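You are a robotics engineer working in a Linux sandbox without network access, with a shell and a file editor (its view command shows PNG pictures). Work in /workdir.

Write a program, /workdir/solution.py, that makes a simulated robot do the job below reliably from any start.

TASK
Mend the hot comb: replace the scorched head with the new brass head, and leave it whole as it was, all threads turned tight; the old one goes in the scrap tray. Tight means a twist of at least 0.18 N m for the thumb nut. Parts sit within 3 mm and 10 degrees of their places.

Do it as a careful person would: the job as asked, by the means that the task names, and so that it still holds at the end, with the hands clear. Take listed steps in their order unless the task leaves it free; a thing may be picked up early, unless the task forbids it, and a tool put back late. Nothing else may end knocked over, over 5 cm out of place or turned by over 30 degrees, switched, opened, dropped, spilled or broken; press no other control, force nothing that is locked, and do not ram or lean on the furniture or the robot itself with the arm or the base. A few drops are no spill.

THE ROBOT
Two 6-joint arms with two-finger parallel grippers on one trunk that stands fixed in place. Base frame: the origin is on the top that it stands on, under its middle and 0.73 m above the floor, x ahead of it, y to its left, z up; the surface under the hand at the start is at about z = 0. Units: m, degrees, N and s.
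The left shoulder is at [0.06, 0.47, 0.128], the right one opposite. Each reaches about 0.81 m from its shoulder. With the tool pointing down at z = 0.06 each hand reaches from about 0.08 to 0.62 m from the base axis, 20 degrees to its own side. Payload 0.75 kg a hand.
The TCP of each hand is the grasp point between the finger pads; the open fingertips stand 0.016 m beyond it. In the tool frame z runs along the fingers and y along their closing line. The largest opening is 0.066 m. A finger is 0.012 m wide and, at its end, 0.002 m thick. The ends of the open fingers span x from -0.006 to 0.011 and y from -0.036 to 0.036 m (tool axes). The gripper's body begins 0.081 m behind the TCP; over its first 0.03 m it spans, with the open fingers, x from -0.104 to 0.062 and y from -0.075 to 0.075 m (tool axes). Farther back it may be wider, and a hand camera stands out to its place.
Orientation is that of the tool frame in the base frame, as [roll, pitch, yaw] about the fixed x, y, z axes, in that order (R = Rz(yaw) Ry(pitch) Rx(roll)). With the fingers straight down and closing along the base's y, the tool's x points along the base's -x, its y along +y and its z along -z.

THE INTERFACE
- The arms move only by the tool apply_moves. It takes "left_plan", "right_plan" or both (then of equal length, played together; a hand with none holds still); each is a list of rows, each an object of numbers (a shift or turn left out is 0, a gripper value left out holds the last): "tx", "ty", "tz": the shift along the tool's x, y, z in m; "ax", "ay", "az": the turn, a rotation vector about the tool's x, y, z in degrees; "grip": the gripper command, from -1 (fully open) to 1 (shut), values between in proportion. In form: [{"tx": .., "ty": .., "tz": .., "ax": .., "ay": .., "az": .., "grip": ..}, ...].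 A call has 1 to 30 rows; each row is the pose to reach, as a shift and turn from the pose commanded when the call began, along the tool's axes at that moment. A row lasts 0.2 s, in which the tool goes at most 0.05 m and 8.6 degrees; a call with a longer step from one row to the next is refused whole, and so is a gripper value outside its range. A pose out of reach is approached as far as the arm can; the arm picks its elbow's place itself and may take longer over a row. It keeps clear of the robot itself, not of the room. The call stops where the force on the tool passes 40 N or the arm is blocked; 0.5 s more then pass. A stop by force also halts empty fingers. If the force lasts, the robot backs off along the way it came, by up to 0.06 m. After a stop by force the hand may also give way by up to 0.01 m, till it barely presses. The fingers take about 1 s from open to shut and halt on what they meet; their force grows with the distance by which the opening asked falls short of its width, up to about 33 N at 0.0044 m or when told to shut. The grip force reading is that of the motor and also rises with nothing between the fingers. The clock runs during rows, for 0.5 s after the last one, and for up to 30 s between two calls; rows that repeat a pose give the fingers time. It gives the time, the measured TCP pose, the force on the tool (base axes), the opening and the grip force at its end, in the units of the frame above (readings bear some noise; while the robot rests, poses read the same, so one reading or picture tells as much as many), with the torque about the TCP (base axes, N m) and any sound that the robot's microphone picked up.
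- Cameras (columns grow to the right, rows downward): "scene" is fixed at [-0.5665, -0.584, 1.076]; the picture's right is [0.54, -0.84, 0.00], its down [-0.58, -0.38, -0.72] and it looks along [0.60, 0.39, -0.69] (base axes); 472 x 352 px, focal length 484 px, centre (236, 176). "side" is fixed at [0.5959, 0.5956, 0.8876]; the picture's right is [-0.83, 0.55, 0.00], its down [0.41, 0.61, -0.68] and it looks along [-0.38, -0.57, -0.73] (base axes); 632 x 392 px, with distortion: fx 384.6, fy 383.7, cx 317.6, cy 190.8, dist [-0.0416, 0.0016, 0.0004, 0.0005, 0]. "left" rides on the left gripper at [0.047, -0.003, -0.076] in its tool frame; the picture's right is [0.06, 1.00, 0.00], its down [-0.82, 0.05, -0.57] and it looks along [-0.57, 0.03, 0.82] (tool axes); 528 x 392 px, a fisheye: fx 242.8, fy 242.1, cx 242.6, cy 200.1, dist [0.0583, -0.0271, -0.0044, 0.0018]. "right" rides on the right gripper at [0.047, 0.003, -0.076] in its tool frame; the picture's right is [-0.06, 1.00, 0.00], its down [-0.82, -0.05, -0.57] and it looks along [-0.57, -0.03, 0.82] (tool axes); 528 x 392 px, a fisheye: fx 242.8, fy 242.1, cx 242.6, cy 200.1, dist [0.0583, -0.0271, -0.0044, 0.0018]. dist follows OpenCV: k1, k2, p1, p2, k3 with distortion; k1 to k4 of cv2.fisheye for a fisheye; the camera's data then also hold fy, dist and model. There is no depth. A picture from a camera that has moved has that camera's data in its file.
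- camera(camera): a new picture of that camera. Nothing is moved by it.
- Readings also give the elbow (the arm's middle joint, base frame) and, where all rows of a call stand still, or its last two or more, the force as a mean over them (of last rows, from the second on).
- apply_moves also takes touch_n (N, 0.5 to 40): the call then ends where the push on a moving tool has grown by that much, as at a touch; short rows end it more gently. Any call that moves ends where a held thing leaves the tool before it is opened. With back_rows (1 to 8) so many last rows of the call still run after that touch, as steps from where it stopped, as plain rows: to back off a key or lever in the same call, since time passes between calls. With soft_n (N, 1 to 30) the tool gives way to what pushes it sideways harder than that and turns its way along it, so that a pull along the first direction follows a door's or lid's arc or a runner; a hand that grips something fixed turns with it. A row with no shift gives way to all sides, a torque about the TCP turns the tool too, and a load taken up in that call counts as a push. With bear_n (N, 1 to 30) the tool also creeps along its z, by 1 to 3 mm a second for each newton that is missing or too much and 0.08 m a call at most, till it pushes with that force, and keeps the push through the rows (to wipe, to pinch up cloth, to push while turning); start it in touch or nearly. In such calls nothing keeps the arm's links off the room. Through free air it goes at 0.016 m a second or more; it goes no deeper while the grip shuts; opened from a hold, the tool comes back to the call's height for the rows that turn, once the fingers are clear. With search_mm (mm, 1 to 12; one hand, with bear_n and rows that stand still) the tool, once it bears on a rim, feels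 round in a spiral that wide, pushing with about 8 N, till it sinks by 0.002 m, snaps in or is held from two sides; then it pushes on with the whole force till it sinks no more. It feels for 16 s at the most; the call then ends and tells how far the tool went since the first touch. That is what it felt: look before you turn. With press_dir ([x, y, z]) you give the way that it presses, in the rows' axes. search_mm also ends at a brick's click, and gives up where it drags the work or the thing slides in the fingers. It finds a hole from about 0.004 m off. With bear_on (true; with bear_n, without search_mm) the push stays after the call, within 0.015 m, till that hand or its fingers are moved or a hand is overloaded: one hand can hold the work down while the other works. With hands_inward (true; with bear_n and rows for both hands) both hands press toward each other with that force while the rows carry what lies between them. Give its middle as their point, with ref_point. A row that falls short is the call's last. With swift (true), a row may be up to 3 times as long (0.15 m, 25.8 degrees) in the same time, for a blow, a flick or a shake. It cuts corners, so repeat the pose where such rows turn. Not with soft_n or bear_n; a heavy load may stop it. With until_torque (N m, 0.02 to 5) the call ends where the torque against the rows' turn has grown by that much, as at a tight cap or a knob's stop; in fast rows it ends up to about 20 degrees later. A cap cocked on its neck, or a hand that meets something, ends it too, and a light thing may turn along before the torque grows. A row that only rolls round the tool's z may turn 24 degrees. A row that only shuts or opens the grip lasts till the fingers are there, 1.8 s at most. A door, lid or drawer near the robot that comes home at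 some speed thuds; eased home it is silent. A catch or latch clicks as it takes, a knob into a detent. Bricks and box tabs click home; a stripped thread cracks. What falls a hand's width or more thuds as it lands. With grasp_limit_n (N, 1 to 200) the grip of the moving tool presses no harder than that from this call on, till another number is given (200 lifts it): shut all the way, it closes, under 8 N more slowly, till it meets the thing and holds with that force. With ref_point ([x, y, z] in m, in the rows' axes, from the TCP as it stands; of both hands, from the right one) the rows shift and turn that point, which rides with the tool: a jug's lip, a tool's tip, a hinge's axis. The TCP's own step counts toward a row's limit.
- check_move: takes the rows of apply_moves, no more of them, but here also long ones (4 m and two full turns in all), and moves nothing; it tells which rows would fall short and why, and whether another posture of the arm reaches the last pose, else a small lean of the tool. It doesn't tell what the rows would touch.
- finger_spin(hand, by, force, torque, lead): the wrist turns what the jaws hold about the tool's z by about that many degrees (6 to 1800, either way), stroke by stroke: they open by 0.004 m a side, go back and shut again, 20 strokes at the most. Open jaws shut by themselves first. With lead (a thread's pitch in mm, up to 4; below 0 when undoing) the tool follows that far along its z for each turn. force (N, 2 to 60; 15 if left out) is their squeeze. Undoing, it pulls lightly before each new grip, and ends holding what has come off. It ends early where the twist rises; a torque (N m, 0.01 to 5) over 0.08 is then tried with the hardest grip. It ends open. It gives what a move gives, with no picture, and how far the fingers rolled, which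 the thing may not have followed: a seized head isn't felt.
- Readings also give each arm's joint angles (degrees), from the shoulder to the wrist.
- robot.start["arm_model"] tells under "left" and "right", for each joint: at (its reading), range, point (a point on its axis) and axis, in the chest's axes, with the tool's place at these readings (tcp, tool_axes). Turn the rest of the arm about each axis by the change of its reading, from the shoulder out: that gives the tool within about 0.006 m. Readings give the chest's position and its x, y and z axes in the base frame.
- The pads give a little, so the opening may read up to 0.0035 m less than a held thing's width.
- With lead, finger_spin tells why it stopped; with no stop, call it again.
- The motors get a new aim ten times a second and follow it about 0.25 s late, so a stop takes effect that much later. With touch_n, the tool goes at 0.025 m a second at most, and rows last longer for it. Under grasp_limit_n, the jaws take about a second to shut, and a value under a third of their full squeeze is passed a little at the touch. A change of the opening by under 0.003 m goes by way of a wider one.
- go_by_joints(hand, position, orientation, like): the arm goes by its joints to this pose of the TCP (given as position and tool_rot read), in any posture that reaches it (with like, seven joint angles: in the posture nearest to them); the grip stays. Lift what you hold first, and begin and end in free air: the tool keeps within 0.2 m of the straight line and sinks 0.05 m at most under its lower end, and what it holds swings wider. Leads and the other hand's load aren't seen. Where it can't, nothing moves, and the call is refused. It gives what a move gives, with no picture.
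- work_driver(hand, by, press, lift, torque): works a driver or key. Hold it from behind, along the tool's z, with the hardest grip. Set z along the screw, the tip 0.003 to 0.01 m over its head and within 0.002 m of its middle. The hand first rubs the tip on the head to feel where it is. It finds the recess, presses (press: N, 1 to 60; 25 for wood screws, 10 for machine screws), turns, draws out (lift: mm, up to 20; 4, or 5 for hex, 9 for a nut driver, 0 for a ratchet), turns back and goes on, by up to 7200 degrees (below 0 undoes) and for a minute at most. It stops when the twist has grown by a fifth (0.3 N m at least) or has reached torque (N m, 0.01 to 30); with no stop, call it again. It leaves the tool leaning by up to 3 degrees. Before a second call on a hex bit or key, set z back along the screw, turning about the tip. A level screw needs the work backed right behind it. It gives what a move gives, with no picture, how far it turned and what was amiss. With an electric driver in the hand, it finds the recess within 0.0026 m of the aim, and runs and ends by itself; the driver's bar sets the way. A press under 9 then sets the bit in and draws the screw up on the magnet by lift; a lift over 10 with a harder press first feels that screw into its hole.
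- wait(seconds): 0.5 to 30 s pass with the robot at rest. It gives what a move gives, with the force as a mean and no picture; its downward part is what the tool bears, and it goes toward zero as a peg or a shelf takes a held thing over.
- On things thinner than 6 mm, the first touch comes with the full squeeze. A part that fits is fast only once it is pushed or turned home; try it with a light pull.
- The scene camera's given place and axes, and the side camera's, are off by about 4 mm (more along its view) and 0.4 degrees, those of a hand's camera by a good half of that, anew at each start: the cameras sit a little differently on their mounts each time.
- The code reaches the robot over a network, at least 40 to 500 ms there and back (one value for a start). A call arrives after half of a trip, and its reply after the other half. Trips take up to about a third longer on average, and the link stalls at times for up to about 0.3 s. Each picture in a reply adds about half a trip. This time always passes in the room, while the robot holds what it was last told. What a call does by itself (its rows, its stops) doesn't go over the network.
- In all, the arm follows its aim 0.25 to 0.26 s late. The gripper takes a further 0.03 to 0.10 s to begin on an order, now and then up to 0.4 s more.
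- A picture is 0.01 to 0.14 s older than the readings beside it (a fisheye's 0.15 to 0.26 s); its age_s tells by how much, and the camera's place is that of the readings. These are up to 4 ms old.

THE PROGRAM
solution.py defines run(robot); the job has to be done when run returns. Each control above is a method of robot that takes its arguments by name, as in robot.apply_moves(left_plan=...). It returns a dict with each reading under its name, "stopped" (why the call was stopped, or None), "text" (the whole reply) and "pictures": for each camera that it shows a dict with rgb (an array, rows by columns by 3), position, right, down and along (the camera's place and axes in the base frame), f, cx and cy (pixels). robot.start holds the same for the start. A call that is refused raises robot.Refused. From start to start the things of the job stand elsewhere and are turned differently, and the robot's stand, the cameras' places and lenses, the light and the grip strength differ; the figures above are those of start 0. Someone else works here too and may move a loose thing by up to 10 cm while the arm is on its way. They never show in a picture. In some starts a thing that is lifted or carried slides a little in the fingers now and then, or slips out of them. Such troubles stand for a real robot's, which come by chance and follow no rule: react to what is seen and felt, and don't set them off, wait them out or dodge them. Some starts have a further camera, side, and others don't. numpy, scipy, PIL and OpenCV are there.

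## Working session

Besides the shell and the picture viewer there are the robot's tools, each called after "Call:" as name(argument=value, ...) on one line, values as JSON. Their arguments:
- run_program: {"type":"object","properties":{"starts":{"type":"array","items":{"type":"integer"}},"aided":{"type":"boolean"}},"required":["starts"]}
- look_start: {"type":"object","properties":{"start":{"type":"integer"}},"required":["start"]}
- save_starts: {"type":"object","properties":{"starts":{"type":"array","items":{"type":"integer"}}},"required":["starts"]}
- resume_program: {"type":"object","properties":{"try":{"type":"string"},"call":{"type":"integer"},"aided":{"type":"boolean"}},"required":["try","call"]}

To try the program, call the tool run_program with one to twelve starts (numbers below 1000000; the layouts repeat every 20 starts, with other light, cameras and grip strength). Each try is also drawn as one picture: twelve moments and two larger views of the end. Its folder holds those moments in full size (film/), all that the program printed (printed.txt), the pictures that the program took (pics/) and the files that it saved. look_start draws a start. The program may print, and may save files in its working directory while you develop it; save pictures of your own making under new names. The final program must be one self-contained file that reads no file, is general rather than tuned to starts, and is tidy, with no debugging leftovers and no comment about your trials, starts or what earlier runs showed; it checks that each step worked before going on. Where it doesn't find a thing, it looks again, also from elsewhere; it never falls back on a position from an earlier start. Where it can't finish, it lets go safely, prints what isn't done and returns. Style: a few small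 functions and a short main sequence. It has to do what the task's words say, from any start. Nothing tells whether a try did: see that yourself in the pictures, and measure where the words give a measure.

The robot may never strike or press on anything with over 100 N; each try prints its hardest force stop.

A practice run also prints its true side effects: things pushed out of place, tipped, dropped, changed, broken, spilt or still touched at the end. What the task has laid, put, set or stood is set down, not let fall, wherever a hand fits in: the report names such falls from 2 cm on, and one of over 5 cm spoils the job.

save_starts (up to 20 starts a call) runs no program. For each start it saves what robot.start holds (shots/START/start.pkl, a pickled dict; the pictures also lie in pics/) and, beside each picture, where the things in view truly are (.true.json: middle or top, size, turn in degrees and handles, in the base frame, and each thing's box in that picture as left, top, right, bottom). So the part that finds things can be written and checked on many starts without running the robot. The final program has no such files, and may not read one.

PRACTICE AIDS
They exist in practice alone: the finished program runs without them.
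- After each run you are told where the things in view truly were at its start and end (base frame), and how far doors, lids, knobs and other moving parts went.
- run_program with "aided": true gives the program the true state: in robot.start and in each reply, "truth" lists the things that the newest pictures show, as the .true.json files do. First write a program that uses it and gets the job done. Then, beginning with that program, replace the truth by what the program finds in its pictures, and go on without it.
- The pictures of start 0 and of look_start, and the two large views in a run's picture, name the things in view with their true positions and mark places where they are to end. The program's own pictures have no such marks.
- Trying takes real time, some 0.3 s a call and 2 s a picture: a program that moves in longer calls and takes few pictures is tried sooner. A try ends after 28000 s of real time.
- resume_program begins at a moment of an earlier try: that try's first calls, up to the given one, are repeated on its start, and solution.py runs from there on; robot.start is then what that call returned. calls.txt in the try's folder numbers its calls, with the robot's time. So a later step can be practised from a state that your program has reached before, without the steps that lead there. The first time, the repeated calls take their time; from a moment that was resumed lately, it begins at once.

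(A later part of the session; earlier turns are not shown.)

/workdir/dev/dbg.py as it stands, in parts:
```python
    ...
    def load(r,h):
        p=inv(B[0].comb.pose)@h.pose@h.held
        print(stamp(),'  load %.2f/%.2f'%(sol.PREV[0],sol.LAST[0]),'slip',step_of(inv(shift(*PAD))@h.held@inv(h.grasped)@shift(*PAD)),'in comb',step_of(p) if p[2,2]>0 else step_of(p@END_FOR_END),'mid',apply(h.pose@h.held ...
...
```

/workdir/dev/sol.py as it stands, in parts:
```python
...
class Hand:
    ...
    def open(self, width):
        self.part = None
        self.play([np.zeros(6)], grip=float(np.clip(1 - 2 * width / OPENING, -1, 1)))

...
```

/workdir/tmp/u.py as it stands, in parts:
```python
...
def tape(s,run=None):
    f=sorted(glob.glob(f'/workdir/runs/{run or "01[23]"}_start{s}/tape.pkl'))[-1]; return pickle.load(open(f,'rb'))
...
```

```bash
cd /workdir; cat > tmp/tp.py <<'E'
import pickle,numpy as np,sys
np.set_printoptions(precision=1,suppress=True,linewidth=220)
def show(run,a,b):
    T=pickle.load(open(f'runs/{run}/tape.pkl','rb'))
    for i in range(a,b+1):
        n,kw,r=T[i]
        if n!='apply_moves': print(i,n); continue
        side='left' if 'left_plan' in kw else 'right'
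        rows=kw[side+'_plan']; l=rows[-1]
        last=np.array([l.get(k,0) for k in ('tx','ty','tz','ax','ay','az')])*[1000,1000,1000,1,1,1]
        if isinstance(r,str): print(i,r); continue
        print(i,side[0],len(rows),last,l.get('grip',''),{k:v for k,v in kw.items() if not k.endswith('plan') and k!='press_dir'} or '','->',1000*np.array(r[side+'_position']),r[side+'_tool_rot'],'J',np.delete(r[side+'_joint angles'],2),'F',r[side+'_force'],'w',r[side+'_grip_width'],(r['stopped'] or '')[:150])
if __name__=='__main__': show(sys.argv[1],int(sys.argv[2]),int(sys.argv[3]))
E
python tmp/tp.py 017_start46 28 75
```

```text
28 r 13 [-51.5 220.9  21.5 -10.3 -12.1 -24.1]   -> [301.6 -28.7 311.6] [-179.8, 26.8, -119.3] J [61.5 12.9 61.1 -0.6 79.3  0.8] F [-4.3, -7.8, -6.4] w 0.0659 
29 camera
30 r 6 [ 4.2  1.4 60.2 -0.2 17.   0. ]   -> [312.8  -4.1 256.5] [-180.0, 10.2, -119.2] J [ 61.6  33.3  35.8  -0.1 100.7   0.7] F [-7.1, -12.6, -8.1] w 0.0659 
31 r 4 [  0.   0.   0.   0.   0. -90.]   -> [312.8  -4.2 246.8] [-170.8, 0.1, -29.5] J [ 61.6  33.3  37.6  -0.2  99.9 -89. ] F [-2.1, -3.3, -5.0] w 0.0659 
32 camera
33 r 8 [  0.   0.   0.   0.   0. 180.]   -> [312.2  -4.4 253.4] [170.2, 0.0, 151.3] J [ 61.6  33.3  36.4   0.  100.6  90.2] F [0.8, 1.6, 0.5] w 0.0659 
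34 camera
35 r 4 [  0.   0.   0.   0.   0. -90.]   -> [312.8  -4.3 244.5] [179.8, 9.0, -119.7] J [61.5 33.3 38.   0.  99.7  1.1] F [9.0, 16.3, 7.4] w 0.0659 
36 camera
37 r 2 [ 1.6 -1.4 -1.   0.2  2.3 -0.6]   -> [311.6  -8.4 257. ] [-179.8, 8.0, -118.4] J [ 61.5  35.   32.3  -0.2 104.7  -0.2] F [-7.7, -13.5, -7.9] w 0.0659 
38 r 1 [0. 0. 0. 0. 0. 0.] -0.2727272727272727  -> [311.7  -8.4 257. ] [-179.8, 8.0, -118.4] J [ 61.5  35.1  32.3  -0.2 104.7  -0.2] F [-2.2, -5.4, -1.8] w 0.0421 
39 r 7 [  0.    0.    0.    0.    0.  160.2]   -> [311.7  -8.  256.4] [177.1, -7.2, 81.8] J [ 61.5  35.7  31.3  -0.2 105.3 159.7] F [-6.1, -10.6, -5.9] w 0.0421 
40 r 1 [0. 0. 0. 0. 0. 0.] 1.0  -> [306.3  -4.6 256.9] [177.4, -7.3, 82.0] J [ 62.1  35.8  30.9   0.  105.5 160.2] F [2.7, 7.8, 6.7] w 0.0 
41 r 1 [0. 0. 0. 0. 0. 0.] 0.3939393939393939  -> [314.3  -8.4 257.2] [176.9, -7.4, 81.1] J [ 61.3  35.8  30.9  -0.4 105.2 160.3] F [0.7, 0.8, 1.7] w 0.02 
42 r 8 [  3.1   1.3 -69.6   0.   -0.1   0. ]   -> [312.5 -11.4 277.4] [177.0, -7.3, 81.0] J [ 61.3  41.7  15.4  -0.4 114.9 160.3] F [-2.4, -5.4, -1.7] w 0.02 
43 r 1 [0. 0. 0. 0. 0. 0.] -1.0  -> [312.6 -11.  275.8] [177.0, -7.2, 81.2] J [ 61.3  41.5  16.1  -0.4 114.6 160.1] F [1.9, 2.6, 2.3] w 0.0659 
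44 r 16 [  1.2   0.2 -22.3  -6.8   5.  -69.8]   -> [311.6  -9.4 287.5] [165.4, -0.1, 150.9] J [61.3 29.6 36.6  0.  99.2 90.4] F [5.4, 9.3, 3.6] w 0.0659 
45 r 16 [ -0.6 -16.5 -26.3  -8.2  -6.4 -74.8]   -> [300.3 -30.6 312. ] [173.3, 23.4, -135.3] J [61.3 14.5 57.9 -0.1 83.3 15.2] F [5.5, 11.9, 7.1] w 0.0659 
46 r 5 [  5.3  -1.3   0.8  -0.2  -1.7 -14.8]   -> [298.7 -34.4 309.5] [179.8, 26.0, -119.5] J [61.4 11.9 62.7 -0.2 79.4  0.8] F [6.3, 9.1, 5.9] w 0.0659 
47 camera
48 r 6 [-2.4  0.9 63.1  0.1 16.7 -0.1]   -> [311.7  -8.9 264. ] [180.0, 10.7, -119.1] J [ 61.4  31.7  37.1  -0.1 100.5   0.5] F [-5.5, -10.6, -6.8] w 0.0659 
49 r 4 [  0.   0.   0.   0.   0. -90.]   -> [312.8  -8.3 261.8] [-169.4, -0.2, -29.2] J [ 61.4  31.9  37.1  -0.4 100.3 -89.5] F [1.8, 2.4, 2.3] w 0.0659 
50 camera
51 r 8 [  0.   0.   0.   0.   0. 180.]   -> [312.2  -8.8 257.4] [170.0, 0.3, 151.2] J [ 61.4  32.   37.8  -0.3 100.2  90.1] F [0.7, 1.4, 0.9] w 0.0659 
52 camera
53 r 4 [  0.   0.   0.   0.   0. -90.]   -> [311.8  -8.6 261.2] [-179.9, 10.3, -119.2] J [ 61.4  32.   37.2  -0.2 100.5   0.6] F [-5.8, -10.7, -7.0] w 0.0659 
54 camera
55 r 2 [-0.  -0.1 10.2 -0.1  4.   0. ]   -> [312.9  -7.  252.6] [-179.9, 6.6, -119.2] J [ 61.4  37.7  28.4  -0.1 107.4   0.5] F [-6.3, -12.6, -7.2] w 0.0659 
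56 r 2 [ 0.3  0.1  4.8 -0.1  0.3  0. ]   -> [313.1  -5.9 244.6] [-179.9, 5.9, -119.2] J [ 61.4  37.9  29.5  -0.1 106.7   0.5] F [-5.9, -9.7, -6.4] w 0.0659 
57 r 2 [ 0.4 -0.3 -0.8 -0.1 -0.4  0. ]   -> [313.2  -5.7 244.3] [-179.9, 5.9, -119.2] J [ 61.4  38.   29.5  -0.1 106.7   0.5] F [4.8, 9.3, 5.2] w 0.0659 
58 r 1 [0. 0. 0. 0. 0. 0.] -0.2727272727272727  -> [313.3  -5.7 241.7] [-179.9, 5.5, -119.2] J [ 61.4  38.   29.9  -0.1 106.6   0.5] F [6.6, 11.4, 6.4] w 0.0418 
59 r 7 [  0.    0.    0.    0.    0.  159.5]   -> [313.9  -5.7 240.3] [178.1, -5.1, 82.1] J [ 61.3  38.   30.3   0.1 106.2 159.3] F [7.1, 12.9, 5.6] w 0.0418 
60 r 1 [0. 0. 0. 0. 0. 0.] 1.0  -> [312.7  -4.7 240.1] [178.2, -5.2, 81.9] J [ 61.4  37.9  30.4   0.2 106.2 159.6] F [6.6, 12.3, 4.0] w 0.0254 
61 r 14 [   0.    0.    0.    0.    0. -320.]   -> [315.2  -5.4 241.2] [-177.6, -5.5, 40.8] J [  61.1   37.7   30.5    0.3  105.7 -159.7] F [-5.9, -8.4, -7.7] w 0.0251 
62 r 1 [0. 0. 0. 0. 0. 0.] -0.2727272727272727  -> [315.   -6.3 243.9] [-178.0, -5.5, 41.1] J [  61.2   38.    29.5    0.   106.6 -160.1] F [0.4, 1.7, 0.4] w 0.0421 
63 r 14 [  0.    0.    0.    0.    0.  320.1]   -> [315.7  -5.6 237.7] [178.1, -5.2, 81.8] J [ 61.2  37.8  31.1   0.  105.5 159.4] F [4.2, 9.4, 3.2] w 0.0421 
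64 r 1 [0. 0. 0. 0. 0. 0.] 1.0  -> [313.1  -4.4 238.1] [178.2, -5.2, 81.7] J [ 61.5  37.7  31.2   0.1 105.5 159.8] F [6.1, 10.7, 0.9] w 0.0251 
65 r 14 [   0.    0.    0.    0.    0. -320.]   -> [315.2  -5.  238.9] [-177.7, -5.3, 40.5] J [  61.1   37.7   31.1    0.3  105.4 -159.4] F [7.9, 14.0, 3.7] w 0.0251 
66 r 1 [0. 0. 0. 0. 0. 0.] -0.2727272727272727  -> [314.9  -7.1 241.8] [-178.1, -5.3, 41.1] J [  61.2   37.4   31.    -0.1  105.9 -160. ] F [-3.8, -4.8, -5.6] w 0.0421 
67 r 14 [  0.   0.   0.   0.   0. 320.]   -> [314.   -6.  239.6] [178.1, -5.3, 81.6] J [ 61.3  37.4  31.5   0.1 105.4 159.7] F [0.7, 1.1, -1.9] w 0.0421 
68 r 1 [0. 0. 0. 0. 0. 0.] 1.0  -> [313.   -5.1 239.4] [178.2, -5.4, 81.5] J [ 61.4  37.4  31.5   0.1 105.4 160. ] F [6.4, 12.1, 4.6] w 0.0254 
69 r 14 [   0.    0.    0.    0.    0. -320.]   -> [314.1  -6.6 239.7] [-178.0, -5.2, 40.9] J [  61.2   37.2   31.8    0.   105.4 -159.8] F [6.3, 12.0, 4.2] w 0.0251 
70 r 1 [0. 0. 0. 0. 0. 0.] -0.2727272727272727  -> [314.1  -6.5 239.7] [-178.0, -5.3, 41.2] J [  61.2   37.2   31.8    0.   105.3 -160. ] F [6.4, 13.8, 6.0] w 0.0421 
71 r 14 [  0.   0.   0.   0.   0. 320.]   -> [313.8  -6.7 241.6] [178.0, -5.5, 81.8] J [ 61.3  37.1  31.6   0.1 105.4 159.5] F [-2.9, -5.1, -5.0] w 0.0421 
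72 r 1 [0. 0. 0. 0. 0. 0.] 1.0  -> [312.8  -6.  241.7] [178.1, -5.5, 81.7] J [ 61.4  37.1  31.6   0.1 105.4 159.7] F [2.6, 3.9, 0.3] w 0.0246 
73 r 14 [   0.    0.    0.    0.    0. -320.]   -> [313.7  -6.9 242.1] [-177.9, -5.4, 40.7] J [  61.3   37.1   31.5    0.   105.5 -159.5] F [5.3, 9.1, 7.4] w 0.024 
74 r 1 [0. 0. 0. 0. 0. 0.] -0.2727272727272727  -> [313.6  -6.9 244.2] [-177.9, -5.6, 41.1] J [  61.3   37.    31.3    0.   105.7 -159.9] F [-4.9, -9.7, -6.4] w 0.0421 
75 r 14 [  0.    0.    0.    0.    0.  319.9]   -> [313.4  -6.7 241.5] [178.0, -5.4, 81.9] J [ 61.3  37.   31.8   0.1 105.4 159.5] F [-2.1, -4.9, -4.5] w 0.0421 
```

```bash
cd /workdir; grep -v -E '  (roll|shut) ' runs/017_start50/log.txt | cut -c1-260 | sed -n 14,125p
```

```text
[91]   load 0.63/0.64 slip [-1.7  0.   0.8  0.1  0.7 -0.5] in comb [ -0.1   0.6 250.8   0.5  -0.8   0.7] mid [137.  -49.3 260.9] truth [139 -51 262] y-137.0 t0
[95]   load 0.62/0.62 slip [-1.6  0.   0.6  0.1  1.5 -0.3] in comb [240.2 -24.2  32.8  -0.4  -0.8 -94.8] mid [  70.  -279.5   40.9] truth [  74 -281   41] y127.0 t1
[99]   approach [-0.3  0.5 -0.8 -0.2  0.   0.1]  t 208.6 p [  67.9 -279.    27.9] w 25.5 F [0.2, 0.5, 2.1] M [0.02, -0.07, 0.03]  
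[100]   press (4,) {'rows': 8} t 210.8 p [  67.6 -278.1   21.9] w 25.5 F [-0.8, 1.6, 3.9] M [-0.25, -0.11, -0.08]  
[104]   see thumb nut 0.67 |x| 0.4 at [  68.9 -278.3   -0. ] yaw 165.3 dhand [ 1.3  0.1 -0.4  0.1  0.1  0.4]
     opt 4.9[104] PLAN heat guard right w 26.5 pick [136.4 -51.9 226.8] lean 30 hd 80 goal [ 160. -310.    0.] lean 30 hd 165 direct
[107]   see comb 0.66 |x| 0.4 at [137.4 -47.4   0.2] yaw -100.4 dhand [-0.2  0.3  0.2  0.1  0.   0.1]
[110]   see comb 0.64 |x| 1.7 at [137.4 -47.6   0.2] yaw -100.3 dhand [ 0.8 -0.1 -0.8  0.  -0.1  0.1]
[114]   approach [ 0.5  0.3  0.4  0.1  0.1 -0. ]  t 230.4 p [136.1 -52.1 226.2] w 50.5 F [0.3, -0.5, 3.0] M [-0.2, 0.12, 0.0]  
[118]   load 0.70/0.70 slip [-1.3 -0.1  0.4 -0.2 -0.3  0.2] in comb [  0.   -0.3 248.8  -0.3  -0.8   0.4] mid [134.4 -61.9 255. ] truth [136 -63 255] y-100.0 t1
[122]   load 0.82/0.82 slip [-1.4 -0.   0.5 -0.1 -0.6 -0.1] in comb [253.6  68.5  34.7  -0.1   0.3  85.5] mid [ 171.3 -312.9   38.8] truth [ 169 -316   38] y-15.0 t0
[126]   approach [-0.6  1.3  1.8 -0.4 -0.6  0.3]  t 248.9 p [ 161.6 -311.8   22.9] w 25.4 F [-1.4, -1.7, 2.3] M [-0.05, 0.2, 0.05]  
[127]   press (4,) {'rows': 8} t 251.1 p [ 163.3 -311.2   18.6] w 25.4 F [-0.2, -1.5, 11.4] M [0.02, -0.1, 0.03]  
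[131]   see heat guard 0.68 |x| 1.0 at [ 159.5 -312.8    0.1] yaw -14.4 dhand [-0.1 -3.5  0.6  0.   0.1  0.2]
     opt 7.8[131] PLAN scorched head left w 18.5 pick [138.  -43.9 167.8] lean 39 hd -100 goal [199.5 206.2   3.9] lean 40 hd -115 direct
[138]   see comb 0.68 |x| 1.1 at [137.5 -46.8   0.2] yaw -100.3 dhand [ 2.5 -0.3  2.6  0.2 -0.3 -0.2]
[141]   see comb 0.68 |x| 0.9 at [137.6 -46.7   0.2] yaw -100.3 dhand [ 0.1  0.2  0.6  0.1 -0.1  0. ]
[145]   approach [-0.9 -0.5  0.9  0.3 -0.2  0.1]  t 283.7 p [137.3 -44.9 167.6] w 43.0 F [-2.1, 8.5, -1.7] M [-0.06, -0.07, 0.05]  
[149]   load 0.76/0.76 slip [-0.2 -0.1 -0.  -0.1 -1.7  0.3] in comb [ -0.6   0.2 248.2  -0.6  -0.4  -0.3] mid [135.2 -61.5 284.4] truth [138 -63 284] y-100.0 t1
[152]   load 0.85/0.85 slip [-0.1 -0.1  0.1 -0.  -1.3  0.2] in comb [-260.9   14.9   92.6    0.2   -0.4  -14.3] mid [193.1 194.3 131.1] truth [194 192 127] y-115.0 t0
[152]   see scrap tray 0.79 |x| 0.5 at [193.3 195.4  -0. ] yaw -100.7 dhand [-1.2 -1.4 -0.1  0.  -0.1 -0.9]
[156]   load 0.81/0.81 slip [-0.2 -0.1  0.2  0.  -0.8  0.1] in comb [-251.7   -1.1   36.6   -1.    -0.7   75. ] mid [194.2 195.   75. ] truth [193 194  70] y-25.0 t1
[160]   approach [ 0.4  0.2  0.2  0.4 -0.1 -0.1]  t 311.5 p [178.5 202.9  43.6] w 17.6 F [-1.4, -0.6, 3.3] M [0.11, -0.17, 0.21]  
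[161]   press (4,) {'rows': 8} t 313.6 p [179.1 203.5  41.5] w 17.6 F [-0.2, 0.8, 6.0] M [-0.02, 0.07, -0.07]  
[165]   see scorched head 0.69 |x| 0.1 at [181.8 201.9  -0. ] yaw -26.1 dhand [-0.   0.  -0.   0.1 -0.   0.3]
     opt 11.9[165] PLAN brass head right w 18.5 pick [ 191.5 -170.8   61.4] lean 20 hd 55 goal [137.4 -48.3 135.2] lean 21 hd 80 direct
[170]   see brass head 0.78 |x| 0.5 at [ 191.6 -169.7    0. ] yaw -124.7 dhand [-0.6 -0.6  0.5  0.   0.1 -0.1]
[173]   see brass head 0.76 |x| 1.2 at [ 191.6 -170.     0. ] yaw -124.7 dhand [-0.3 -0.1  0.8 -0.   0.2  0. ]
[177]   approach [ 1.5  0.4  0.  -0.   0.4 -0.4]  t 338.9 p [ 189.9 -171.5   61. ] w 43.0 F [-2.1, -1.1, 2.3] M [-0.07, -0.02, 0.02]  
[181]   load 0.73/0.73 slip [-1.2 -0.1  0.   0.2 -1.3 -0.5] in comb [114.2  75.8  31.    1.1  -0.5 -24.1] mid [ 183.8 -184.    66.2] truth [ 185 -186   66] y-124.0 t1
[183]   load 0.72/0.73 slip [-1.2 -0.1  0.1  0.2 -1.3 -0.6] in comb [  1.6   2.3 257.3   0.4   0.9  -0.2] mid [136.5 -65.1 293.1] truth [138 -66 293] y-101.0 t1
[183]   see comb 0.81 |x| 0.5 at [137.8 -47.    0.2] yaw -100.3 dhand [ 0.2 -0.4 -0.5 -0.  -0.1 -0. ]
[185]   load 0.75/0.75 slip [-1.  -0.1 -0.2  0.1 -1.2 -0.6] in comb [  0.7 -27.7 252.2   0.   -0.1   0.5] mid [107.5 -58.1 288.3] truth [109 -59 287] y-100.0 t1
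[185]   see comb 0.81 |x| 0.6 at [137.8 -47.    0.2] yaw -100.3 dhand [-0.1 -0.1 -0.3  0.  -0.   0.1]
[187]   load 0.73/0.73 slip [-1.2 -0.1  0.1  0.1 -1.4 -0.6] in comb [ -0.9  24.8 251.9  -0.3   0.2  -0.1] mid [159.4 -66.2 287.9] truth [161 -67 287] y-101.0 t0
[187]   see comb 0.76 |x| 0.7 at [137.7 -47.    0.2] yaw -100.3 dhand [ 0.   0.1 -0.3 -0.  -0.  -0. ]
[191]   approach [ 0.5  0.4  3.5  0.3  0.5 -0.1]  t 355.2 p [136.4 -51.2 305.8] w 17.6 F [1.9, 8.1, 3.7] M [-0.22, 0.12, -0.03]  
[192]   load 0.73/0.74 slip [-0.9 -0.1 -0.2  0.2 -1.2 -0.7] in comb [  0.4  -0.1 245.6   0.3  -0.7   0.1] mid [134.5 -62.4 281.8] truth [136 -63 280] y-100.0 t1
[192]   see comb 0.82 |x| 0.5 at [137.7 -47.    0.2] yaw -100.3 dhand [ 0.1  0.2 -0.2  0.  -0.  -0. ]
[194]   approach [ 0.1  1.2  0.3 -0.  -0.1  0.1]  t 357.5 p [135.6 -51.4 298.8] w 17.6 F [2.4, 9.5, 4.6] M [-0.2, 0.1, 0.04]  
[195]   load 0.70/0.71 slip [-0.7 -0.1 -0.4  0.2 -0.9 -0.8] in comb [  0.4  -1.1 238.8   0.   -0.1  -0. ] mid [133.6 -62.5 274.9] truth [136 -62 273] y-101.0 t0
[195]   see comb 0.82 |x| 0.5 at [137.7 -47.    0.2] yaw -100.3 dhand [-0.1  0.2 -0.1  0.   0.   0. ]
[197]   approach [ 0.3 -0.4  0.   0.1  0.1  0.3]  t 359.9 p [137.2 -51.7 292.3] w 17.6 F [1.2, 10.2, 4.5] M [-0.2, 0.09, 0.0]  
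[198]   load 0.75/0.75 slip [-1.  -0.1 -0.1  0.1 -1.2 -0.6] in comb [ -0.1   0.3 232.2  -0.2   0.1  -0.4] mid [135.1 -62.4 268.2] truth [137 -63 266] y-101.0 t0
[198]   see comb 0.83 |x| 0.8 at [137.7 -47.    0.2] yaw -100.3 dhand [ 0.1 -0.2 -0.2 -0.  -0.   0. ]
[199]   press (5,) {'rows': 8} t 362.5 p [138.6 -51.3 268.6] w 17.6 F [1.3, 8.2, 3.8] M [-0.28, 0.06, 0.0]  
[200]   load 0.78/0.77 slip [-1.  -0.1 -0.1 -0.  -1.1 -0.5] in comb [ -0.5   1.5 208.4  -0.3   0.1  -0.6] mid [136.5 -62.  244.4] truth [138 -63 243] y-101.0 t0
[200]   see comb 0.80 |x| 0.6 at [137.8 -46.9   0.2] yaw -100.3 dhand [-0.4  0.   0.  -0.   0.  -0. ]
[201]   press (8,) {'rows': 8} t 365.1 p [138.6 -51.3 242.5] w 17.6 F [0.3, 6.9, 4.0] M [-0.31, 0.01, 0.01]  
[202]   load 0.79/0.79 slip [-1.  -0.1 -0.1 -0.2 -0.7 -0.6] in comb [  0.1   1.3 182.4  -0.6  -0.4  -0.5] mid [136.4 -62.1 218.5] truth [138 -63 217] y-101.0 t1
[202]   see comb 0.81 |x| 0.6 at [137.7 -47.    0.2] yaw -100.3 dhand [ 0.  -0.1 -0.2 -0.   0.   0. ]
[203]   press (8,) {'rows': 8} t 367.7 p [138.2 -51.3 218.3] w 17.6 F [-0.6, 4.3, 3.3] M [-0.23, -0.01, 0.01]  
[204]   load 0.75/0.76 slip [-0.9 -0.1 -0.2 -0.3 -0.6 -0.7] in comb [  0.2   0.7 158.2  -0.7  -0.1  -0.4] mid [136.  -62.  194.3] truth [138 -63 192] y-101.0 t1
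[204]   see comb 0.76 |x| 0.9 at [137.7 -47.    0.2] yaw -100.3 dhand [-0.2  0.2 -0.1  0.   0.  -0. ]
[205]   press (8,) {'rows': 8} t 370.3 p [138.  -51.2 201.3] w 17.6 F [-1.3, 0.3, 3.4] M [-0.35, 0.01, 0.05]  
[206]   load 0.71/0.71 slip [-0.6 -0.1 -0.4 -0.3 -0.3 -0.7] in comb [  0.3   0.7 141.3  -0.5   0.1  -0.1] mid [135.9 -62.1 177.3] truth [138 -63 175] y-100.0 t0
[206]   see comb 0.67 |x| 0.9 at [137.7 -47.    0.2] yaw -100.3 dhand [-0.3  0.   0.1  0.   0.1  0. ]
[207]   press (8,) {'rows': 8} t 372.9 p [138.1 -51.2 196.9] w 17.6 F [-3.8, -1.2, 7.7] M [-0.27, 0.03, 0.0]  
[208]   load 0.72/0.72 slip [-0.9 -0.1 -0.4 -0.3 -0.1 -1. ] in comb [ -0.3   0.8 137.   -0.5   0.4   0.1] mid [136.1 -61.7 173. ] truth [138 -63 171] y-100.0 t0
[208]   see comb 0.67 |x| 1.0 at [137.7 -47.1   0.2] yaw -100.3 dhand [ 0.1 -0.2 -0.2 -0.  -0.   0. ]
[209]   press (8,) {'rows': 8} t 375.6 p [138.3 -51.1 197.1] w 17.6 F [-1.9, -3.1, 8.7] M [-0.35, 0.02, 0.0]  
[210]   load 0.71/0.71 slip [-0.8 -0.1 -0.3 -0.3  0.1 -1. ] in comb [ -0.4   0.9 137.1  -0.5   0.3   0.1] mid [136.3 -61.7 173.1] truth [138 -63 171] y-100.0 t0
[210]   see comb 0.68 |x| 0.7 at [137.7 -47.1   0.2] yaw -100.3 dhand [-0.2  0.1  0.1  0.   0.   0. ]
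[211]   press (7,) {'search_mm': 4} t 392.8 p [137.7 -52.4 196.4] w 17.5 F [1.4, -1.7, 4.9] M [0.44, -0.11, 0.03]  ['the right tool went since the first touch: [-0.0006, -0.0011, -0.0006]']
[212]   load 0.69/0.74 slip [-0. -0. -0.  0.  0.  0.] in comb [  0.6   0.8 137.   -0.7   0.3  -0.9] mid [135.8 -62.7 173. ] truth [137 -63 171] y-101.0 t1
[212]   see comb 0.67 |x| 0.5 at [137.7 -47.1   0.2] yaw -100.3 dhand [-0.1  0.1  0.   0.   0.  -0. ]
[213]   press (7,) {'search_mm': 4} t 410.2 p [137.8 -51.7 195.8] w 17.5 F [-2.2, -3.3, 11.0] M [-0.15, -0.03, -0.01]  ['the right tool went since the first touch: [0.0003, 0.0005, -0.0006]']
[214]   load 0.73/0.73 slip [ 0.1 -0.  -0.8  0.5 -0.4  0.1] in comb [  0.2   0.7 137.   -0.6   0.5  -1.6] mid [135.5 -62.3 173. ] truth [137 -63 171] y-102.0 t1
[214]   see comb 0.68 |x| 0.6 at [137.7 -47.1   0.2] yaw -100.3 dhand [ 0.  -0.1 -0.1  0.   0.   0. ]
[215]   press (7,) {'search_mm': 4} t 427.4 p [138.4 -51.6 195.2] w 17.6 F [-5.8, -4.0, 8.7] M [-0.07, -0.15, -0.06]  ['the right tool went since the first touch: [0.0004, 0.0003, -0.0007]']
[216]   load 0.73/0.73 slip [-0.1  0.  -1.1  0.9 -0.9  0.1] in comb [ -0.4   0.8 136.9  -0.8   0.8   0.6] mid [136.4 -62.1 172.8] truth [138 -63 171] y-100.0 t1
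[216]   see comb 0.68 |x| 0.7 at [137.7 -47.2   0.2] yaw -100.3 dhand [ 0.1 -0.1 -0.1 -0.   0.   0. ]
[216] MISHAP ('the brass head would not go down the rod',)
Trying again: the brass head would not go down the rod.
[219]   load 0.74/0.74 slip [-0.3  0.  -0.7  0.1 -2.7  1. ] in comb [ -1.9  13.9 238.9  -1.4   1.1  -1.6] mid [149.1 -64.  274.7] truth [151 -64 272] y-102.0 t2
[222]   load 0.77/0.77 slip [-0.3  0.1 -0.5  0.1 -2.8  1. ] in comb [156.3 -71.   35.1  -0.2   0.7  -4.6] mid [  36.2 -202.2   69.6] truth [  38 -204   69] y-105.0 t0
[226]   approach [ 0.1  0.3  0.2 -0.4 -0.5 -0. ]  t 442.5 p [  38.9 -192.    65.5] w 17.5 F [0.4, 0.0, 3.5] M [-0.18, -0.05, -0.08]  
[227]   press (4,) {'rows': 8} t 444.7 p [  39.1 -190.4   59.8] w 17.5 F [0.3, 0.8, 1.3] M [0.34, 0.04, 0.1]  
[231]   see brass head 0.76 |x| 0.6 at [  38.7 -189.3    0. ] yaw -104.7 dhand [ 2.5 -0.6  0.   0.1  0.  -0.1]
     opt 7.7[231] PLAN brass head right w 18.5 pick [  38.5 -190.    33.5] lean 20 hd 75 goal [137.6 -48.  135.1] lean 20 hd 80 direct
[233]   see brass head 0.79 |x| 0.5 at [  38.6 -189.3    0. ] yaw -104.8 dhand [-0.2 -0.2  0.4  0.   0.1 -0.1]
[236]   see brass head 0.77 |x| 0.5 at [  38.7 -189.1    0. ] yaw -104.8 dhand [-0.4 -0.1 -0.   0.   0.1 -0.1]
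[240]   approach [ 1.4 -1.5  0.   0.   0.2  0.3]  t 459.1 p [  39.7 -191.5   33. ] w 42.5 F [-0.2, -1.5, 0.8] M [-0.03, -0.01, 0.04]  
[244]   load 0.71/0.72 slip [-1.4 -0.   0.2  0.  -0.7  0.9] in comb [160.5 -68.3  31.1  -0.   -0.8  -5.4] mid [  38.2 -205.4   66. ] truth [  39 -208   66] y-106.0 t1
[245] MISHAP ('the brass head slipped out of the fingers',)
Trying again: the brass head slipped out of the fingers.
[250]   see comb 0.80 |x| 0.4 at [137.8 -46.8   0.2] yaw -100.3 dhand [ 0.4 -0.2 -0.6 -0.  -0.1  0. ]
[250]   on rod brass head None col 0.74 truth [ -48 -150    7] y-12.0 t90
[253]   see comb 0.71 |x| 1.5 at [137.8 -46.9   0.1] yaw -100.3 dhand [ 2.   1.4 -0.5  0.2 -0.2  0.1]
[253]   on rod brass head None col 0.74 truth [ -48 -150    7] y-12.0 t90
[260] find brass head 2 True [ -56.1 -109.9    9.3] [ -51.1 -147.9    6.5] truth [ -48 -150    7] y-12.0 t90
     opt inf     opt 14.0     opt 43.2     opt inf     opt inf     opt inf     opt inf[260] PLAN brass head right w 44.8 pick [ -51.  -147.9   15.1] lean -30 hd -102 goal [ 310. -310.    0.] lean 60 hd 87 DETOUR
[263]   see brass head 0.81 |x| 0.8 at [ -56.2 -109.1    9.2] yaw -12.6 dhand [ 0.2 -0.9 -0.3 -0.1 -0.2 -0.1]
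[266]   see brass head 0.86 |x| 1.2 at [ -56.1 -109.     9.2] yaw -12.5 dhand [ 0.1  0.1 -0.5  0.1 -0.1 -0.2]
[270]   approach [ 0.5  0.2 -0.8 -0.1 -0.  -0.1]  t 513.4 p [ -50.8 -147.    15.9] w 65.9 F [2.0, -5.3, 5.4] M [-0.03, -0.09, -0.09]  
[274]   load 0.88/0.88 slip [2.  0.  0.3 0.3 0.2 0.1] in comb [  96.9 -178.2   41.3   60.6   72.1   59.2] mid [ -49.9 -148.8   38.3] truth [ -46 -153   38] y-13.0 t90
[279]   load 0.88/0.88 slip [2.1 0.  0.1 0.2 0.8 0.3] in comb [226.9 216.2  35.5   0.7  -0.4 -94.6] mid [ 296.8 -305.6   69.7] truth [ 294 -307   69] y165.0 t1
[283]   approach [ 0.1  0.1  0.4  0.3 -0.1 -0. ]  t 537.2 p [ 296.4 -314.9   43. ] w 43.9 F [1.3, -0.5, 2.1] M [0.16, 0.06, 0.17]  
[284]   press (4,) {'rows': 8} t 539.4 p [ 295.2 -315.5   36.8] w 43.9 F [-2.5, -1.0, 5.1] M [-0.12, -0.13, 0.02]  
[288]   see brass head 0.89 |x| 1.0 at [ 307.  -311.4    0. ] yaw 165.4 dhand [ 1.6  1.8  0.5 -0.1  0.3  0.1]
     opt 8.0[288] PLAN brass head right w 18.5 pick [ 304.3 -310.8   33.2] lean 30 hd -15 goal [137.5 -48.1 135.1] lean 30 hd 80 direct
[293]   see brass head 0.77 |x| 0.9 at [ 305.5 -310.     0. ] yaw 164.4 dhand [ 1.9 -1.9  0.5 -0.2  0.1 -1. ]
[296]   see brass head 0.73 |x| 0.8 at [ 305.4 -309.8   -0. ] yaw 164.3 dhand [ 0.1 -0.1 -0.3  0.   0.  -0. ]
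[300]   approach [ 1.3 -0.7  0.7  0.3  0.1 -0.1]  t 564.8 p [ 301.8 -309.5   31.9] w 42.9 F [-1.7, -1.0, 1.3] M [-0.12, 0.0, -0.13]  
[304]   load 0.66/0.66 slip [-0.5 -0.  -0.5  0.4 -0.3  1.3] in comb [231.7 209.6  31.7   0.3  -1.1 -96.3] mid [ 290.5 -308.5   66.1] truth [ 290 -310   66] y164.0 t1
[307]   load 0.63/0.63 slip [-0.2 -0.1 -0.6  0.4 -0.2  1.3] in comb [  0.3   0.4 250.5  -0.1  -0.2   0.1] mid [135.6 -62.7 286.6] truth [136 -64 285] y-100.0 t0
[307]   see comb 0.72 |x| 0.5 at [138.1 -47.    0.2] yaw -100.3 dhand [-0.5  0.6  0.1 -0.   0.  -0.2]
[309]   load 0.64/0.64 slip [-0.4 -0.1 -0.5  0.7 -0.3  1.4] in comb [  0.6 -26.  251.1   0.2  -0.2   0. ] mid [109.5 -58.4 287.2] truth [111 -59 286] y-100.0 t0
[309]   see comb 0.71 |x| 0.5 at [138.1 -47.    0.2] yaw -100.3 dhand [-0.1 -0.  -0.3  0.  -0.   0. ]
[311]   load 0.67/0.66 slip [-0.8 -0.2 -0.3  0.7 -0.3  1.4] in comb [ -0.8  24.6 251.5  -0.    0.1  -0.1] mid [159.6 -66.2 287.5] truth [160 -68 286] y-100.0 t1
[311]   see comb 0.75 |x| 0.6 at [138.1 -47.    0.2] yaw -100.3 dhand [ 0.1  0.1 -0.3 -0.  -0.  -0.1]
[315]   approach [ 0.7  0.1  2.1  0.   0.3 -0.1]  t 584.3 p [136.9 -52.7 278. ] w 17.6 F [0.8, 3.3, -0.8] M [0.26, -0.01, 0.0]  
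```

```bash
cd /workdir; cut -c1-250 runs/017_start50/log.txt | awk -F'[][]' '$2>=325' | grep -v -E '  shut |see comb' | head -110
```

```text
[325]   press (8,) {'rows': 8} t 594.8 p [138.8 -52.4 221.1] w 17.6 F [0.2, 4.7, 4.3] M [-0.26, 0.02, 0.05]  
[326]   load 0.64/0.64 slip [-0.7 -0.2 -0.3  0.7 -0.3  1.2] in comb [ -1.2   1.6 190.   -0.2   1.2  -0.4] mid [137.1 -61.9 225.7] truth [138 -64 225] y-101.0 t2
[327]   press (8,) {'rows': 8} t 597.4 p [138.8 -52.2 209.2] w 17.6 F [-0.3, 2.2, 5.9] M [-0.34, 0.08, 0.01]  
[328]   load 0.63/0.63 slip [-0.5 -0.2 -0.5  0.6  0.4  0.8] in comb [ -1.    1.7 178.2  -0.1   0.9  -0.1] mid [137.1 -61.9 214. ] truth [138 -63 213] y-100.0 t1
[329]   press (8,) {'rows': 8} t 600.2 p [138.7 -51.9 192.4] w 17.6 F [-0.6, 3.6, 3.2] M [-0.33, 0.09, -0.03]  
[330]   load 0.63/0.63 slip [-0.6 -0.1 -0.6  0.5  0.9  0.6] in comb [ -1.    1.5 161.4  -0.1   0.4  -0. ] mid [137.1 -61.4 197.4] truth [138 -63 196] y-100.0 t1
[331]   press (8,) {'rows': 8} t 602.8 p [138.8 -51.8 175.3] w 17.6 F [-0.8, 2.1, 3.6] M [-0.34, 0.06, -0.02]  
[332]   load 0.61/0.60 slip [-0.2 -0.1 -0.2  0.2 -0.8  0.5] in comb [ -1.4   1.4 143.9  -0.3   1.9   0.3] mid [137.1 -61.8 179.5] truth [138 -63 179] y-100.0 t1
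[333]   press (8,) {'rows': 8} t 605.5 p [138.7 -51.2 166.7] w 17.6 F [-1.7, -2.3, 9.5] M [-0.29, 0.13, -0.04]  
[334]   load 0.63/0.63 slip [ 0.1 -0.1 -0.5  0.4 -0.1  0.4] in comb [ -1.3   1.4 135.4  -0.1   1.5   0.2] mid [137.  -61.5 171. ] truth [138 -63 171] y-100.0 t0
[335]   press (4,) {'rows': 3} t 607.1 p [138.6 -51.5 166.6] w 17.6 F [-2.1, -2.7, 1.8] M [0.3, 0.05, -0.01]  
[339]   on rod brass head 135.27593234179034 col 0.66 truth [138 -63 171] y-100.0 t1
     opt 5.0[339] PLAN heat guard right w 26.5 pick [ 161.6 -313.7   19.7] lean 30 hd 166 goal [137.8 -48.7 207.1] lean 30 hd 80 direct
[343]   see heat guard 0.66 |x| 0.9 at [ 158.1 -313.4    0.1] yaw -14.2 dhand [-1.1 -0.5  0.6  0.   0.2  0.2]
[346]   see heat guard 0.71 |x| 0.7 at [ 158.1 -313.5    0.1] yaw -14.1 dhand [ 0.1 -0.   0.3 -0.   0.1  0.1]
[350]   approach [-0.3 -0.4 -0.6 -0.   0.  -0.2]  t 628.3 p [ 160.9 -313.8   20.4] w 50.6 F [1.0, 0.1, 2.8] M [-0.1, 0.15, 0.16]  
[354]   load 0.77/0.77 slip [ 0.4 -0.   0.4 -0.3 -0.3 -1.4] in comb [260.8  64.3  32.   -1.4   0.3  87.6] mid [ 167.3 -318.1   35.5] truth [ 166 -321   36] y-13.0 t1
[358]   load 0.32/0.59 slip [0. 0. 0. 0. 0. 0.] in comb [ -2.1  -0.6 252.2  -2.1  -2.5  -7.2] mid [134.1 -58.9 258.7] truth [135 -59 256] y-109.0 t2
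[360]   load 0.70/0.73 slip [ 0.1 -0.1  0.5  0.8 -3.5  0.3] in comb [  0.7 -24.1 245.6   0.2   3.3  -0.6] mid [111.5 -58.3 250.8] truth [113 -59 249] y-101.0 t5
[362]   load 0.72/0.76 slip [ 0.  0.  0. -0.  0. -0.] in comb [ -0.1  22.8 254.8   0.1   1.2   0.3] mid [158.  -65.7 260.6] truth [159 -67 259] y-100.0 t2
[366]   approach [-0.6  0.3 -0.3 -0.1 -0.  -0.1]  t 649.5 p [137.3 -49.6 269.9] w 25.1 F [0.9, -1.1, 1.2] M [0.12, 0.04, -0.03]  
[367]   load 0.79/0.80 slip [-0.  -0.   0.1  0.5 -0.2 -0.5] in comb [ -0.5  -0.3 249.5   0.6   0.2   0.3] mid [135.4 -61.1 255.5] truth [137 -63 254] y-100.0 t1
[370]   approach [ 0.9 -0.   2.7 -0.3 -0.1 -0.3]  t 652.8 p [137.8 -49.5 256.6] w 25.2 F [0.0, 4.5, 2.9] M [-0.26, -0.01, -0.05]  
[371]   load 0.79/0.80 slip [-0.  -0.   0.2  0.5 -0.2 -0.6] in comb [ -0.5   0.  236.1  -0.    0.1   0.5] mid [135.8 -61.  242.1] truth [137 -63 241] y-100.0 t1
[373]   approach [-1.1 -0.7 -0.5 -0.  -0.2 -0. ]  t 655.1 p [138.4 -49.2 254. ] w 25.2 F [0.4, 2.6, 3.5] M [-0.24, 0.0, 0.0]  
[374]   load 0.79/0.80 slip [-0.   0.   0.3  0.5 -0.3 -0.7] in comb [ -0.9   0.5 233.4  -0.1   0.2   0.1] mid [136.3 -60.7 239.4] truth [138 -63 238] y-101.0 t1
[375]   press (5,) {'rows': 8} t 657.6 p [138.7 -49.2 231.6] w 25.2 F [-0.2, 1.8, 3.4] M [-0.21, 0.0, -0.02]  
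[376]   load 0.72/0.73 slip [ 0.  -0.   0.3  0.5 -0.1 -0.8] in comb [ -0.8   0.8 211.   -0.    0.3   0. ] mid [136.6 -60.6 217. ] truth [138 -63 216] y-101.0 t1
[377]   press (8,) {'rows': 8} t 660.1 p [138.8 -48.5 228.4] w 25.1 F [-0.3, -1.7, 9.2] M [-0.26, 0.07, 0.02]  
[378]   load 0.72/0.72 slip [-0.1  0.   0.3  0.7  1.1 -0.7] in comb [ -1.8   0.7 207.9   0.1   0.1  -0.2] mid [136.6 -59.6 213.9] truth [138 -62 213] y-101.0 t0
[379]   press (4,) {'rows': 3} t 661.6 p [138.9 -48.5 228.4] w 25.1 F [-1.1, -3.2, 4.7] M [0.18, -0.04, 0.0]  
[383]   on rod heat guard 208.37683602439938 col 0.89 truth [138 -63 213] y-101.0 t1
     opt 5.0[383] PLAN thumb nut right w 26.0 pick [  72.3 -277.    21.1] lean 30 hd -165 goal [137.8 -49.  225.1] lean 31 hd 80 direct
[386]   see thumb nut 0.65 |x| 1.0 at [  73.1 -277.9   -0. ] yaw 165.2 dhand [-3.7 -0.5 -0.3  0.1  0.  -0.1]
[389]   see thumb nut 0.67 |x| 1.0 at [  73.3 -277.8   -0.1] yaw 165.2 dhand [-0.2 -0.1 -0.2  0.1  0.  -0.1]
[393]   approach [ 0.  -0.1 -0.   0.  -0.1 -0.1]  t 681.7 p [  75.9 -277.    21.1] w 50.0 F [1.7, 0.7, 2.9] M [-0.15, 0.1, 0.12]  
[397]   load 0.57/0.62 slip [ 0. -0.  0.  0.  0.  0.] in comb [243.2 -25.   31.4   1.4  -0.4 -94.7] mid [  70.1 -282.    39.4] truth [  71 -286   40] y128.0 t1
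[401]   load 0.63/0.65 slip [ 0.2  0.1  0.3  0.1 -1.5 -0.9] in comb [ -4.   -0.8 253.1   2.5   0.2 150.5] mid [137.3 -45.5 263.2] truth [139 -49 263] y12.0 t2
[403]   load 0.64/0.63 slip [-0.2  0.1  0.7  0.2 -1.6 -0.9] in comb [  1.6 -24.7 249.8   0.3   0.  150.3] mid [112.9 -46.6 259.9] truth [114 -50 260] y12.0 t1
[405]   load 0.65/0.65 slip [ 0.6  0.1 -0.3  0.1 -1.2 -0.9] in comb [  0.9  24.4 251.3  -0.3  -0.2 149.9] mid [161.4 -54.5 261.4] truth [163 -57 261] y11.0 t1
[409]   approach [ 0.6  0.1  1.7 -0.1 -0.  -0.4]  t 703.7 p [137.  -52.1 268.9] w 24.1 F [1.6, 7.3, 0.7] M [0.23, 0.02, 0.02]  
[410]   load 0.65/0.65 slip [ 0.2  0.   0.3  0.1 -1.5 -0.9] in comb [ -1.   -0.1 246.9   0.5  -0.  150.4] mid [137.6 -48.3 257.1] truth [139 -51 257] y12.0 t1
[412]   approach [ 0.4  0.2 -0.4  0.1  0.2  0.2]  t 706.0 p [136.7 -53.5 261. ] w 24.1 F [2.7, 6.9, 2.6] M [-0.26, 0.04, -0.02]  
[413]   load 0.66/0.66 slip [-0.1  0.   0.6  0.2 -1.7 -1.2] in comb [  0.3  -0.2 238.9   0.   -0.2 150. ] mid [137.3 -49.5 249. ] truth [139 -53 250] y11.0 t1
[415]   approach [ 0.3  0.4  0.2  0.  -0.2  0. ]  t 708.4 p [136.5 -53.3 254.3] w 24.1 F [1.5, 6.0, 2.7] M [-0.24, 0.04, -0.02]  
[416]   load 0.66/0.66 slip [-0.   0.1  0.5  0.2 -1.6 -1.4] in comb [  0.2  -0.4 232.2   0.1  -0.2 150.1] mid [137.1 -49.3 242.3] truth [138 -53 243] y11.0 t1
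[417]   press (5,) {'rows': 8} t 710.9 p [136.6 -52.8 251.8] w 24.1 F [1.3, 3.8, 8.8] M [-0.21, 0.08, -0.03]  
[418]   load 0.68/0.67 slip [-0.   0.   0.6  0.2 -1.6 -1.2] in comb [ -0.7  -0.4 229.8   1.3   0.2 149.9] mid [137.3 -48.6 239.9] truth [138 -53 240] y11.0 t1
[419]   press (7,) {'search_mm': 4} t 719.1 p [138.3 -51.  246.5] w 24.1 F [0.3, -1.5, -1.8] M [0.04, 0.08, 0.01] stopped in row 6 (right hand): it sank and bears again, or is held from two sides; the commanded pose is now t ['the right tool went sin
[420]   load 0.59/0.59 slip [-0.3 -0.1  0.4  0.   0.4 -0.1] in comb [ -3.    0.9 224.7   0.    1.  149.7] mid [139.1 -46.5 234.8] truth [140 -50 235] y12.0 t0
[421]   press (4,) {'rows': 3} t 720.7 p [138.2 -51.1 246.5] w 24.1 F [0.0, -1.4, 10.7] M [-0.48, 0.17, -0.03]  
[425]   on rod thumb nut 225.63096344743178 col 0.69 truth [140 -50 235] y12.0 t0
[429]   roll (-90,)  t 731.9 p [136.6 -48.1 251.4] w 66.0 F [-1.0, -4.6, -2.3] M [-0.1, 0.04, 0.03]  
[431]   roll (180,)  t 734.3 p [136.4 -49.3 251.4] w 66.0 F [-1.0, -6.4, -2.9] M [0.05, -0.08, -0.03]  
[433]   roll (-90,)  t 735.9 p [137.2 -48.2 251.6] w 66.0 F [-0.1, 0.6, 2.5] M [-0.23, 0.08, -0.01]  
[437]   approach [-0.9  0.7  1.8  0.   0.2 -0.1]  t 739.1 p [137.1 -48.1 240.9] w 66.0 F [0.8, 3.0, 3.0] M [-0.24, 0.02, 0.01]  
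[439]   roll (-160.9,)  t 742.2 p [136.6 -47.7 238.5] w 42.0 F [-0.6, -2.3, -0.9] M [-0.01, -0.04, 0.0]  
[441]   roll (320,) {'until_torque': 0.1} t 747.6 p [136.8 -48.2 237.9] w 25.8 F [0.4, -0.4, 0.1] M [0.06, 0.2, 0.04]  
[443]   roll (-319.9,)  t 751.9 p [137.5 -47.4 237.5] w 41.8 F [0.2, 0.8, 0.4] M [0.0, -0.07, 0.03]  
[445]   roll (320,) {'until_torque': 0.1} t 757.3 p [136.5 -47.5 236.8] w 25.6 F [0.1, 1.3, 1.1] M [-0.16, 0.26, 0.02]  
[447]   roll (-320.4,)  t 761.6 p [137.  -47.5 237. ] w 41.6 F [-0.4, -0.9, -0.3] M [0.0, 0.03, -0.01]  
[449]   roll (320,) {'until_torque': 0.1} t 767.8 p [136.3 -47.2 236.5] w 24.2 F [1.0, 1.8, -0.8] M [-0.15, 0.19, 0.08]  
[451]   roll (-320.0,)  t 772.1 p [137.1 -47.4 237. ] w 42.2 F [1.4, 3.9, 2.7] M [-0.27, -0.03, 0.0]  
[453]   roll (320,) {'until_torque': 0.1} t 777.0 p [137.  -48.2 236.7] w 24.0 F [0.7, 0.3, 0.3] M [-0.02, 0.12, -0.06] stopped in row 14 (right hand): the torque grew by the amount asked; the commanded pose is now the measured on 
[455]   roll (-125.6,)  t 779.8 p [138.4 -48.1 236.7] w 42.0 F [0.6, 2.7, 2.3] M [-0.2, 0.0, 0.01]  
[457]   roll (4,)  t 781.8 p [138.5 -48.  236.7] w 24.8 F [0.2, 3.7, 2.7] M [-0.16, -0.01, 0.03]  
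[458]   roll (4,)  t 782.5 p [138.4 -48.1 236.7] w 24.8 F [1.2, 4.7, 5.6] M [-0.28, 0.03, 0.06]  
[459]   roll (4,)  t 783.3 p [138.4 -48.2 236.7] w 24.8 F [0.2, 1.3, 2.0] M [0.03, 0.08, 0.03]  
[460]   roll (4,)  t 784.1 p [138.4 -48.3 236.6] w 24.8 F [0.3, 1.6, 2.0] M [0.01, 0.08, 0.03]  
[461]   roll (4,)  t 785.0 p [138.4 -48.3 236.6] w 24.8 F [0.9, -0.2, -0.1] M [0.22, 0.16, 0.08]  
[462]   roll (4,)  t 785.8 p [138.3 -48.4 236.6] w 24.8 F [-0.1, 1.5, 0.7] M [0.0, 0.14, 0.03]  
[463]   roll (4,)  t 786.6 p [138.3 -48.4 236.6] w 24.7 F [-0.6, -4.0, 0.6] M [0.4, 0.22, 0.09]  
[464]   roll (4,)  t 787.4 p [138.1 -48.5 236.6] w 24.7 F [0.1, 2.8, 1.5] M [0.04, 0.09, 0.03]  
[465]   roll (4,)  t 788.1 p [138.1 -48.5 236.6] w 24.7 F [-0.8, -3.4, 0.0] M [0.42, 0.16, 0.08]  
[466]   roll (4,)  t 788.9 p [138.  -48.6 236.6] w 24.7 F [0.8, 2.4, 0.4] M [0.02, 0.05, 0.06]  
[467]   roll (4,)  t 789.7 p [138.  -48.6 236.6] w 24.7 F [0.2, -5.8, 0.5] M [0.47, 0.15, 0.11]  
[468]   roll (4,)  t 790.5 p [137.9 -48.6 236.6] w 24.7 F [0.2, -2.2, -0.7] M [0.47, 0.19, 0.17]  
[469]   roll (4,)  t 791.2 p [137.8 -48.6 236.6] w 24.6 F [0.0, 1.6, 1.7] M [0.08, 0.1, 0.12]  
[470]   roll (4,)  t 792.0 p [137.7 -48.7 236.6] w 24.6 F [0.6, 0.8, 1.1] M [0.04, 0.04, 0.13]  
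[471]   roll (4,)  t 792.8 p [137.7 -48.7 236.6] w 24.6 F [-0.2, -4.6, 0.6] M [0.46, 0.16, 0.12]  
[473]   roll (-59.9,)  t 795.3 p [138.5 -48.2 236.7] w 66.0 F [0.7, 1.7, 2.1] M [-0.2, -0.04, -0.04]  
[475]   on rod thumb nut 221.56358551549124 col 0.71 truth [140 -50 231] y141.0 t0
[475] MISHAP ('the thumb nut is not tight yet',)
[479]   roll (-90,)  t 803.2 p [137.5 -48.  251. ] w 66.0 F [-0.8, -1.2, 0.8] M [-0.2, 0.0, 0.01]  
[481]   roll (180,)  t 805.5 p [136.8 -49.2 250.8] w 66.0 F [-1.6, -4.8, -2.5] M [0.15, -0.07, 0.0]  
[483]   roll (-90,)  t 807.1 p [138.3 -48.1 250.5] w 66.0 F [0.0, -0.2, 0.9] M [-0.24, 0.06, -0.01]  
[486]   approach [-0.6 -0.1 -0.1  0.   0.3 -0.1]  t 809.4 p [137.7 -48.5 242.7] w 66.0 F [-1.6, -8.5, -4.9] M [0.22, -0.02, 0.01]  
[488]   roll (-160.7,)  t 812.5 p [136.5 -47.5 242.7] w 42.0 F [-0.4, 1.0, 1.0] M [-0.19, -0.04, -0.02]  
[490]   roll (320,) {'until_torque': 0.1} t 817.5 p [136.9 -48.3 241.9] w 25.4 F [0.2, -1.7, 1.2] M [0.11, 0.09, 0.03]  
[492]   roll (-320.1,)  t 822.1 p [136.1 -46.6 241.8] w 42.4 F [-0.5, -2.2, -0.5] M [-0.06, -0.06, -0.01]  
[494]   roll (320,) {'until_torque': 0.1} t 827.0 p [136.7 -47.6 241.2] w 24.2 F [-0.5, -3.8, -0.2] M [-0.08, 0.14, 0.04]  
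[496]   roll (-319.9,)  t 831.3 p [135.9 -47.3 241.8] w 42.2 F [-1.3, -4.7, -2.6] M [-0.08, -0.03, 0.0]  
[498]   roll (320,) {'until_torque': 0.1} t 836.1 p [138.3 -48.5 241.4] w 24.0 F [-1.7, -3.6, -0.6] M [-0.04, -0.18, -0.2] stopped in row 12 (right hand): the torque grew by the amount asked; the commanded pose is now the measured on 
[499]   roll (4,)  t 836.9 p [138.3 -48.5 241.4] w 24.0 F [1.2, 2.1, 1.0] M [-0.09, 0.11, 0.2]  
[500]   roll (4,)  t 837.7 p [138.2 -48.5 241.4] w 24.0 F [0.9, -0.2, -0.1] M [0.28, 0.03, 0.27]  
[501]   roll (4,)  t 838.5 p [138.1 -48.5 241.4] w 24.0 F [0.9, -1.0, 0.6] M [0.3, 0.07, 0.38]  
[503]   roll (-76.6,)  t 841.3 p [139.2 -47.9 241.3] w 65.7 F [0.6, 3.4, 2.2] M [0.0, -0.06, 0.01]  
[505]   on rod thumb nut 218.52942171931016 col 0.67 truth [140 -50 229] y-17.0 t0
```

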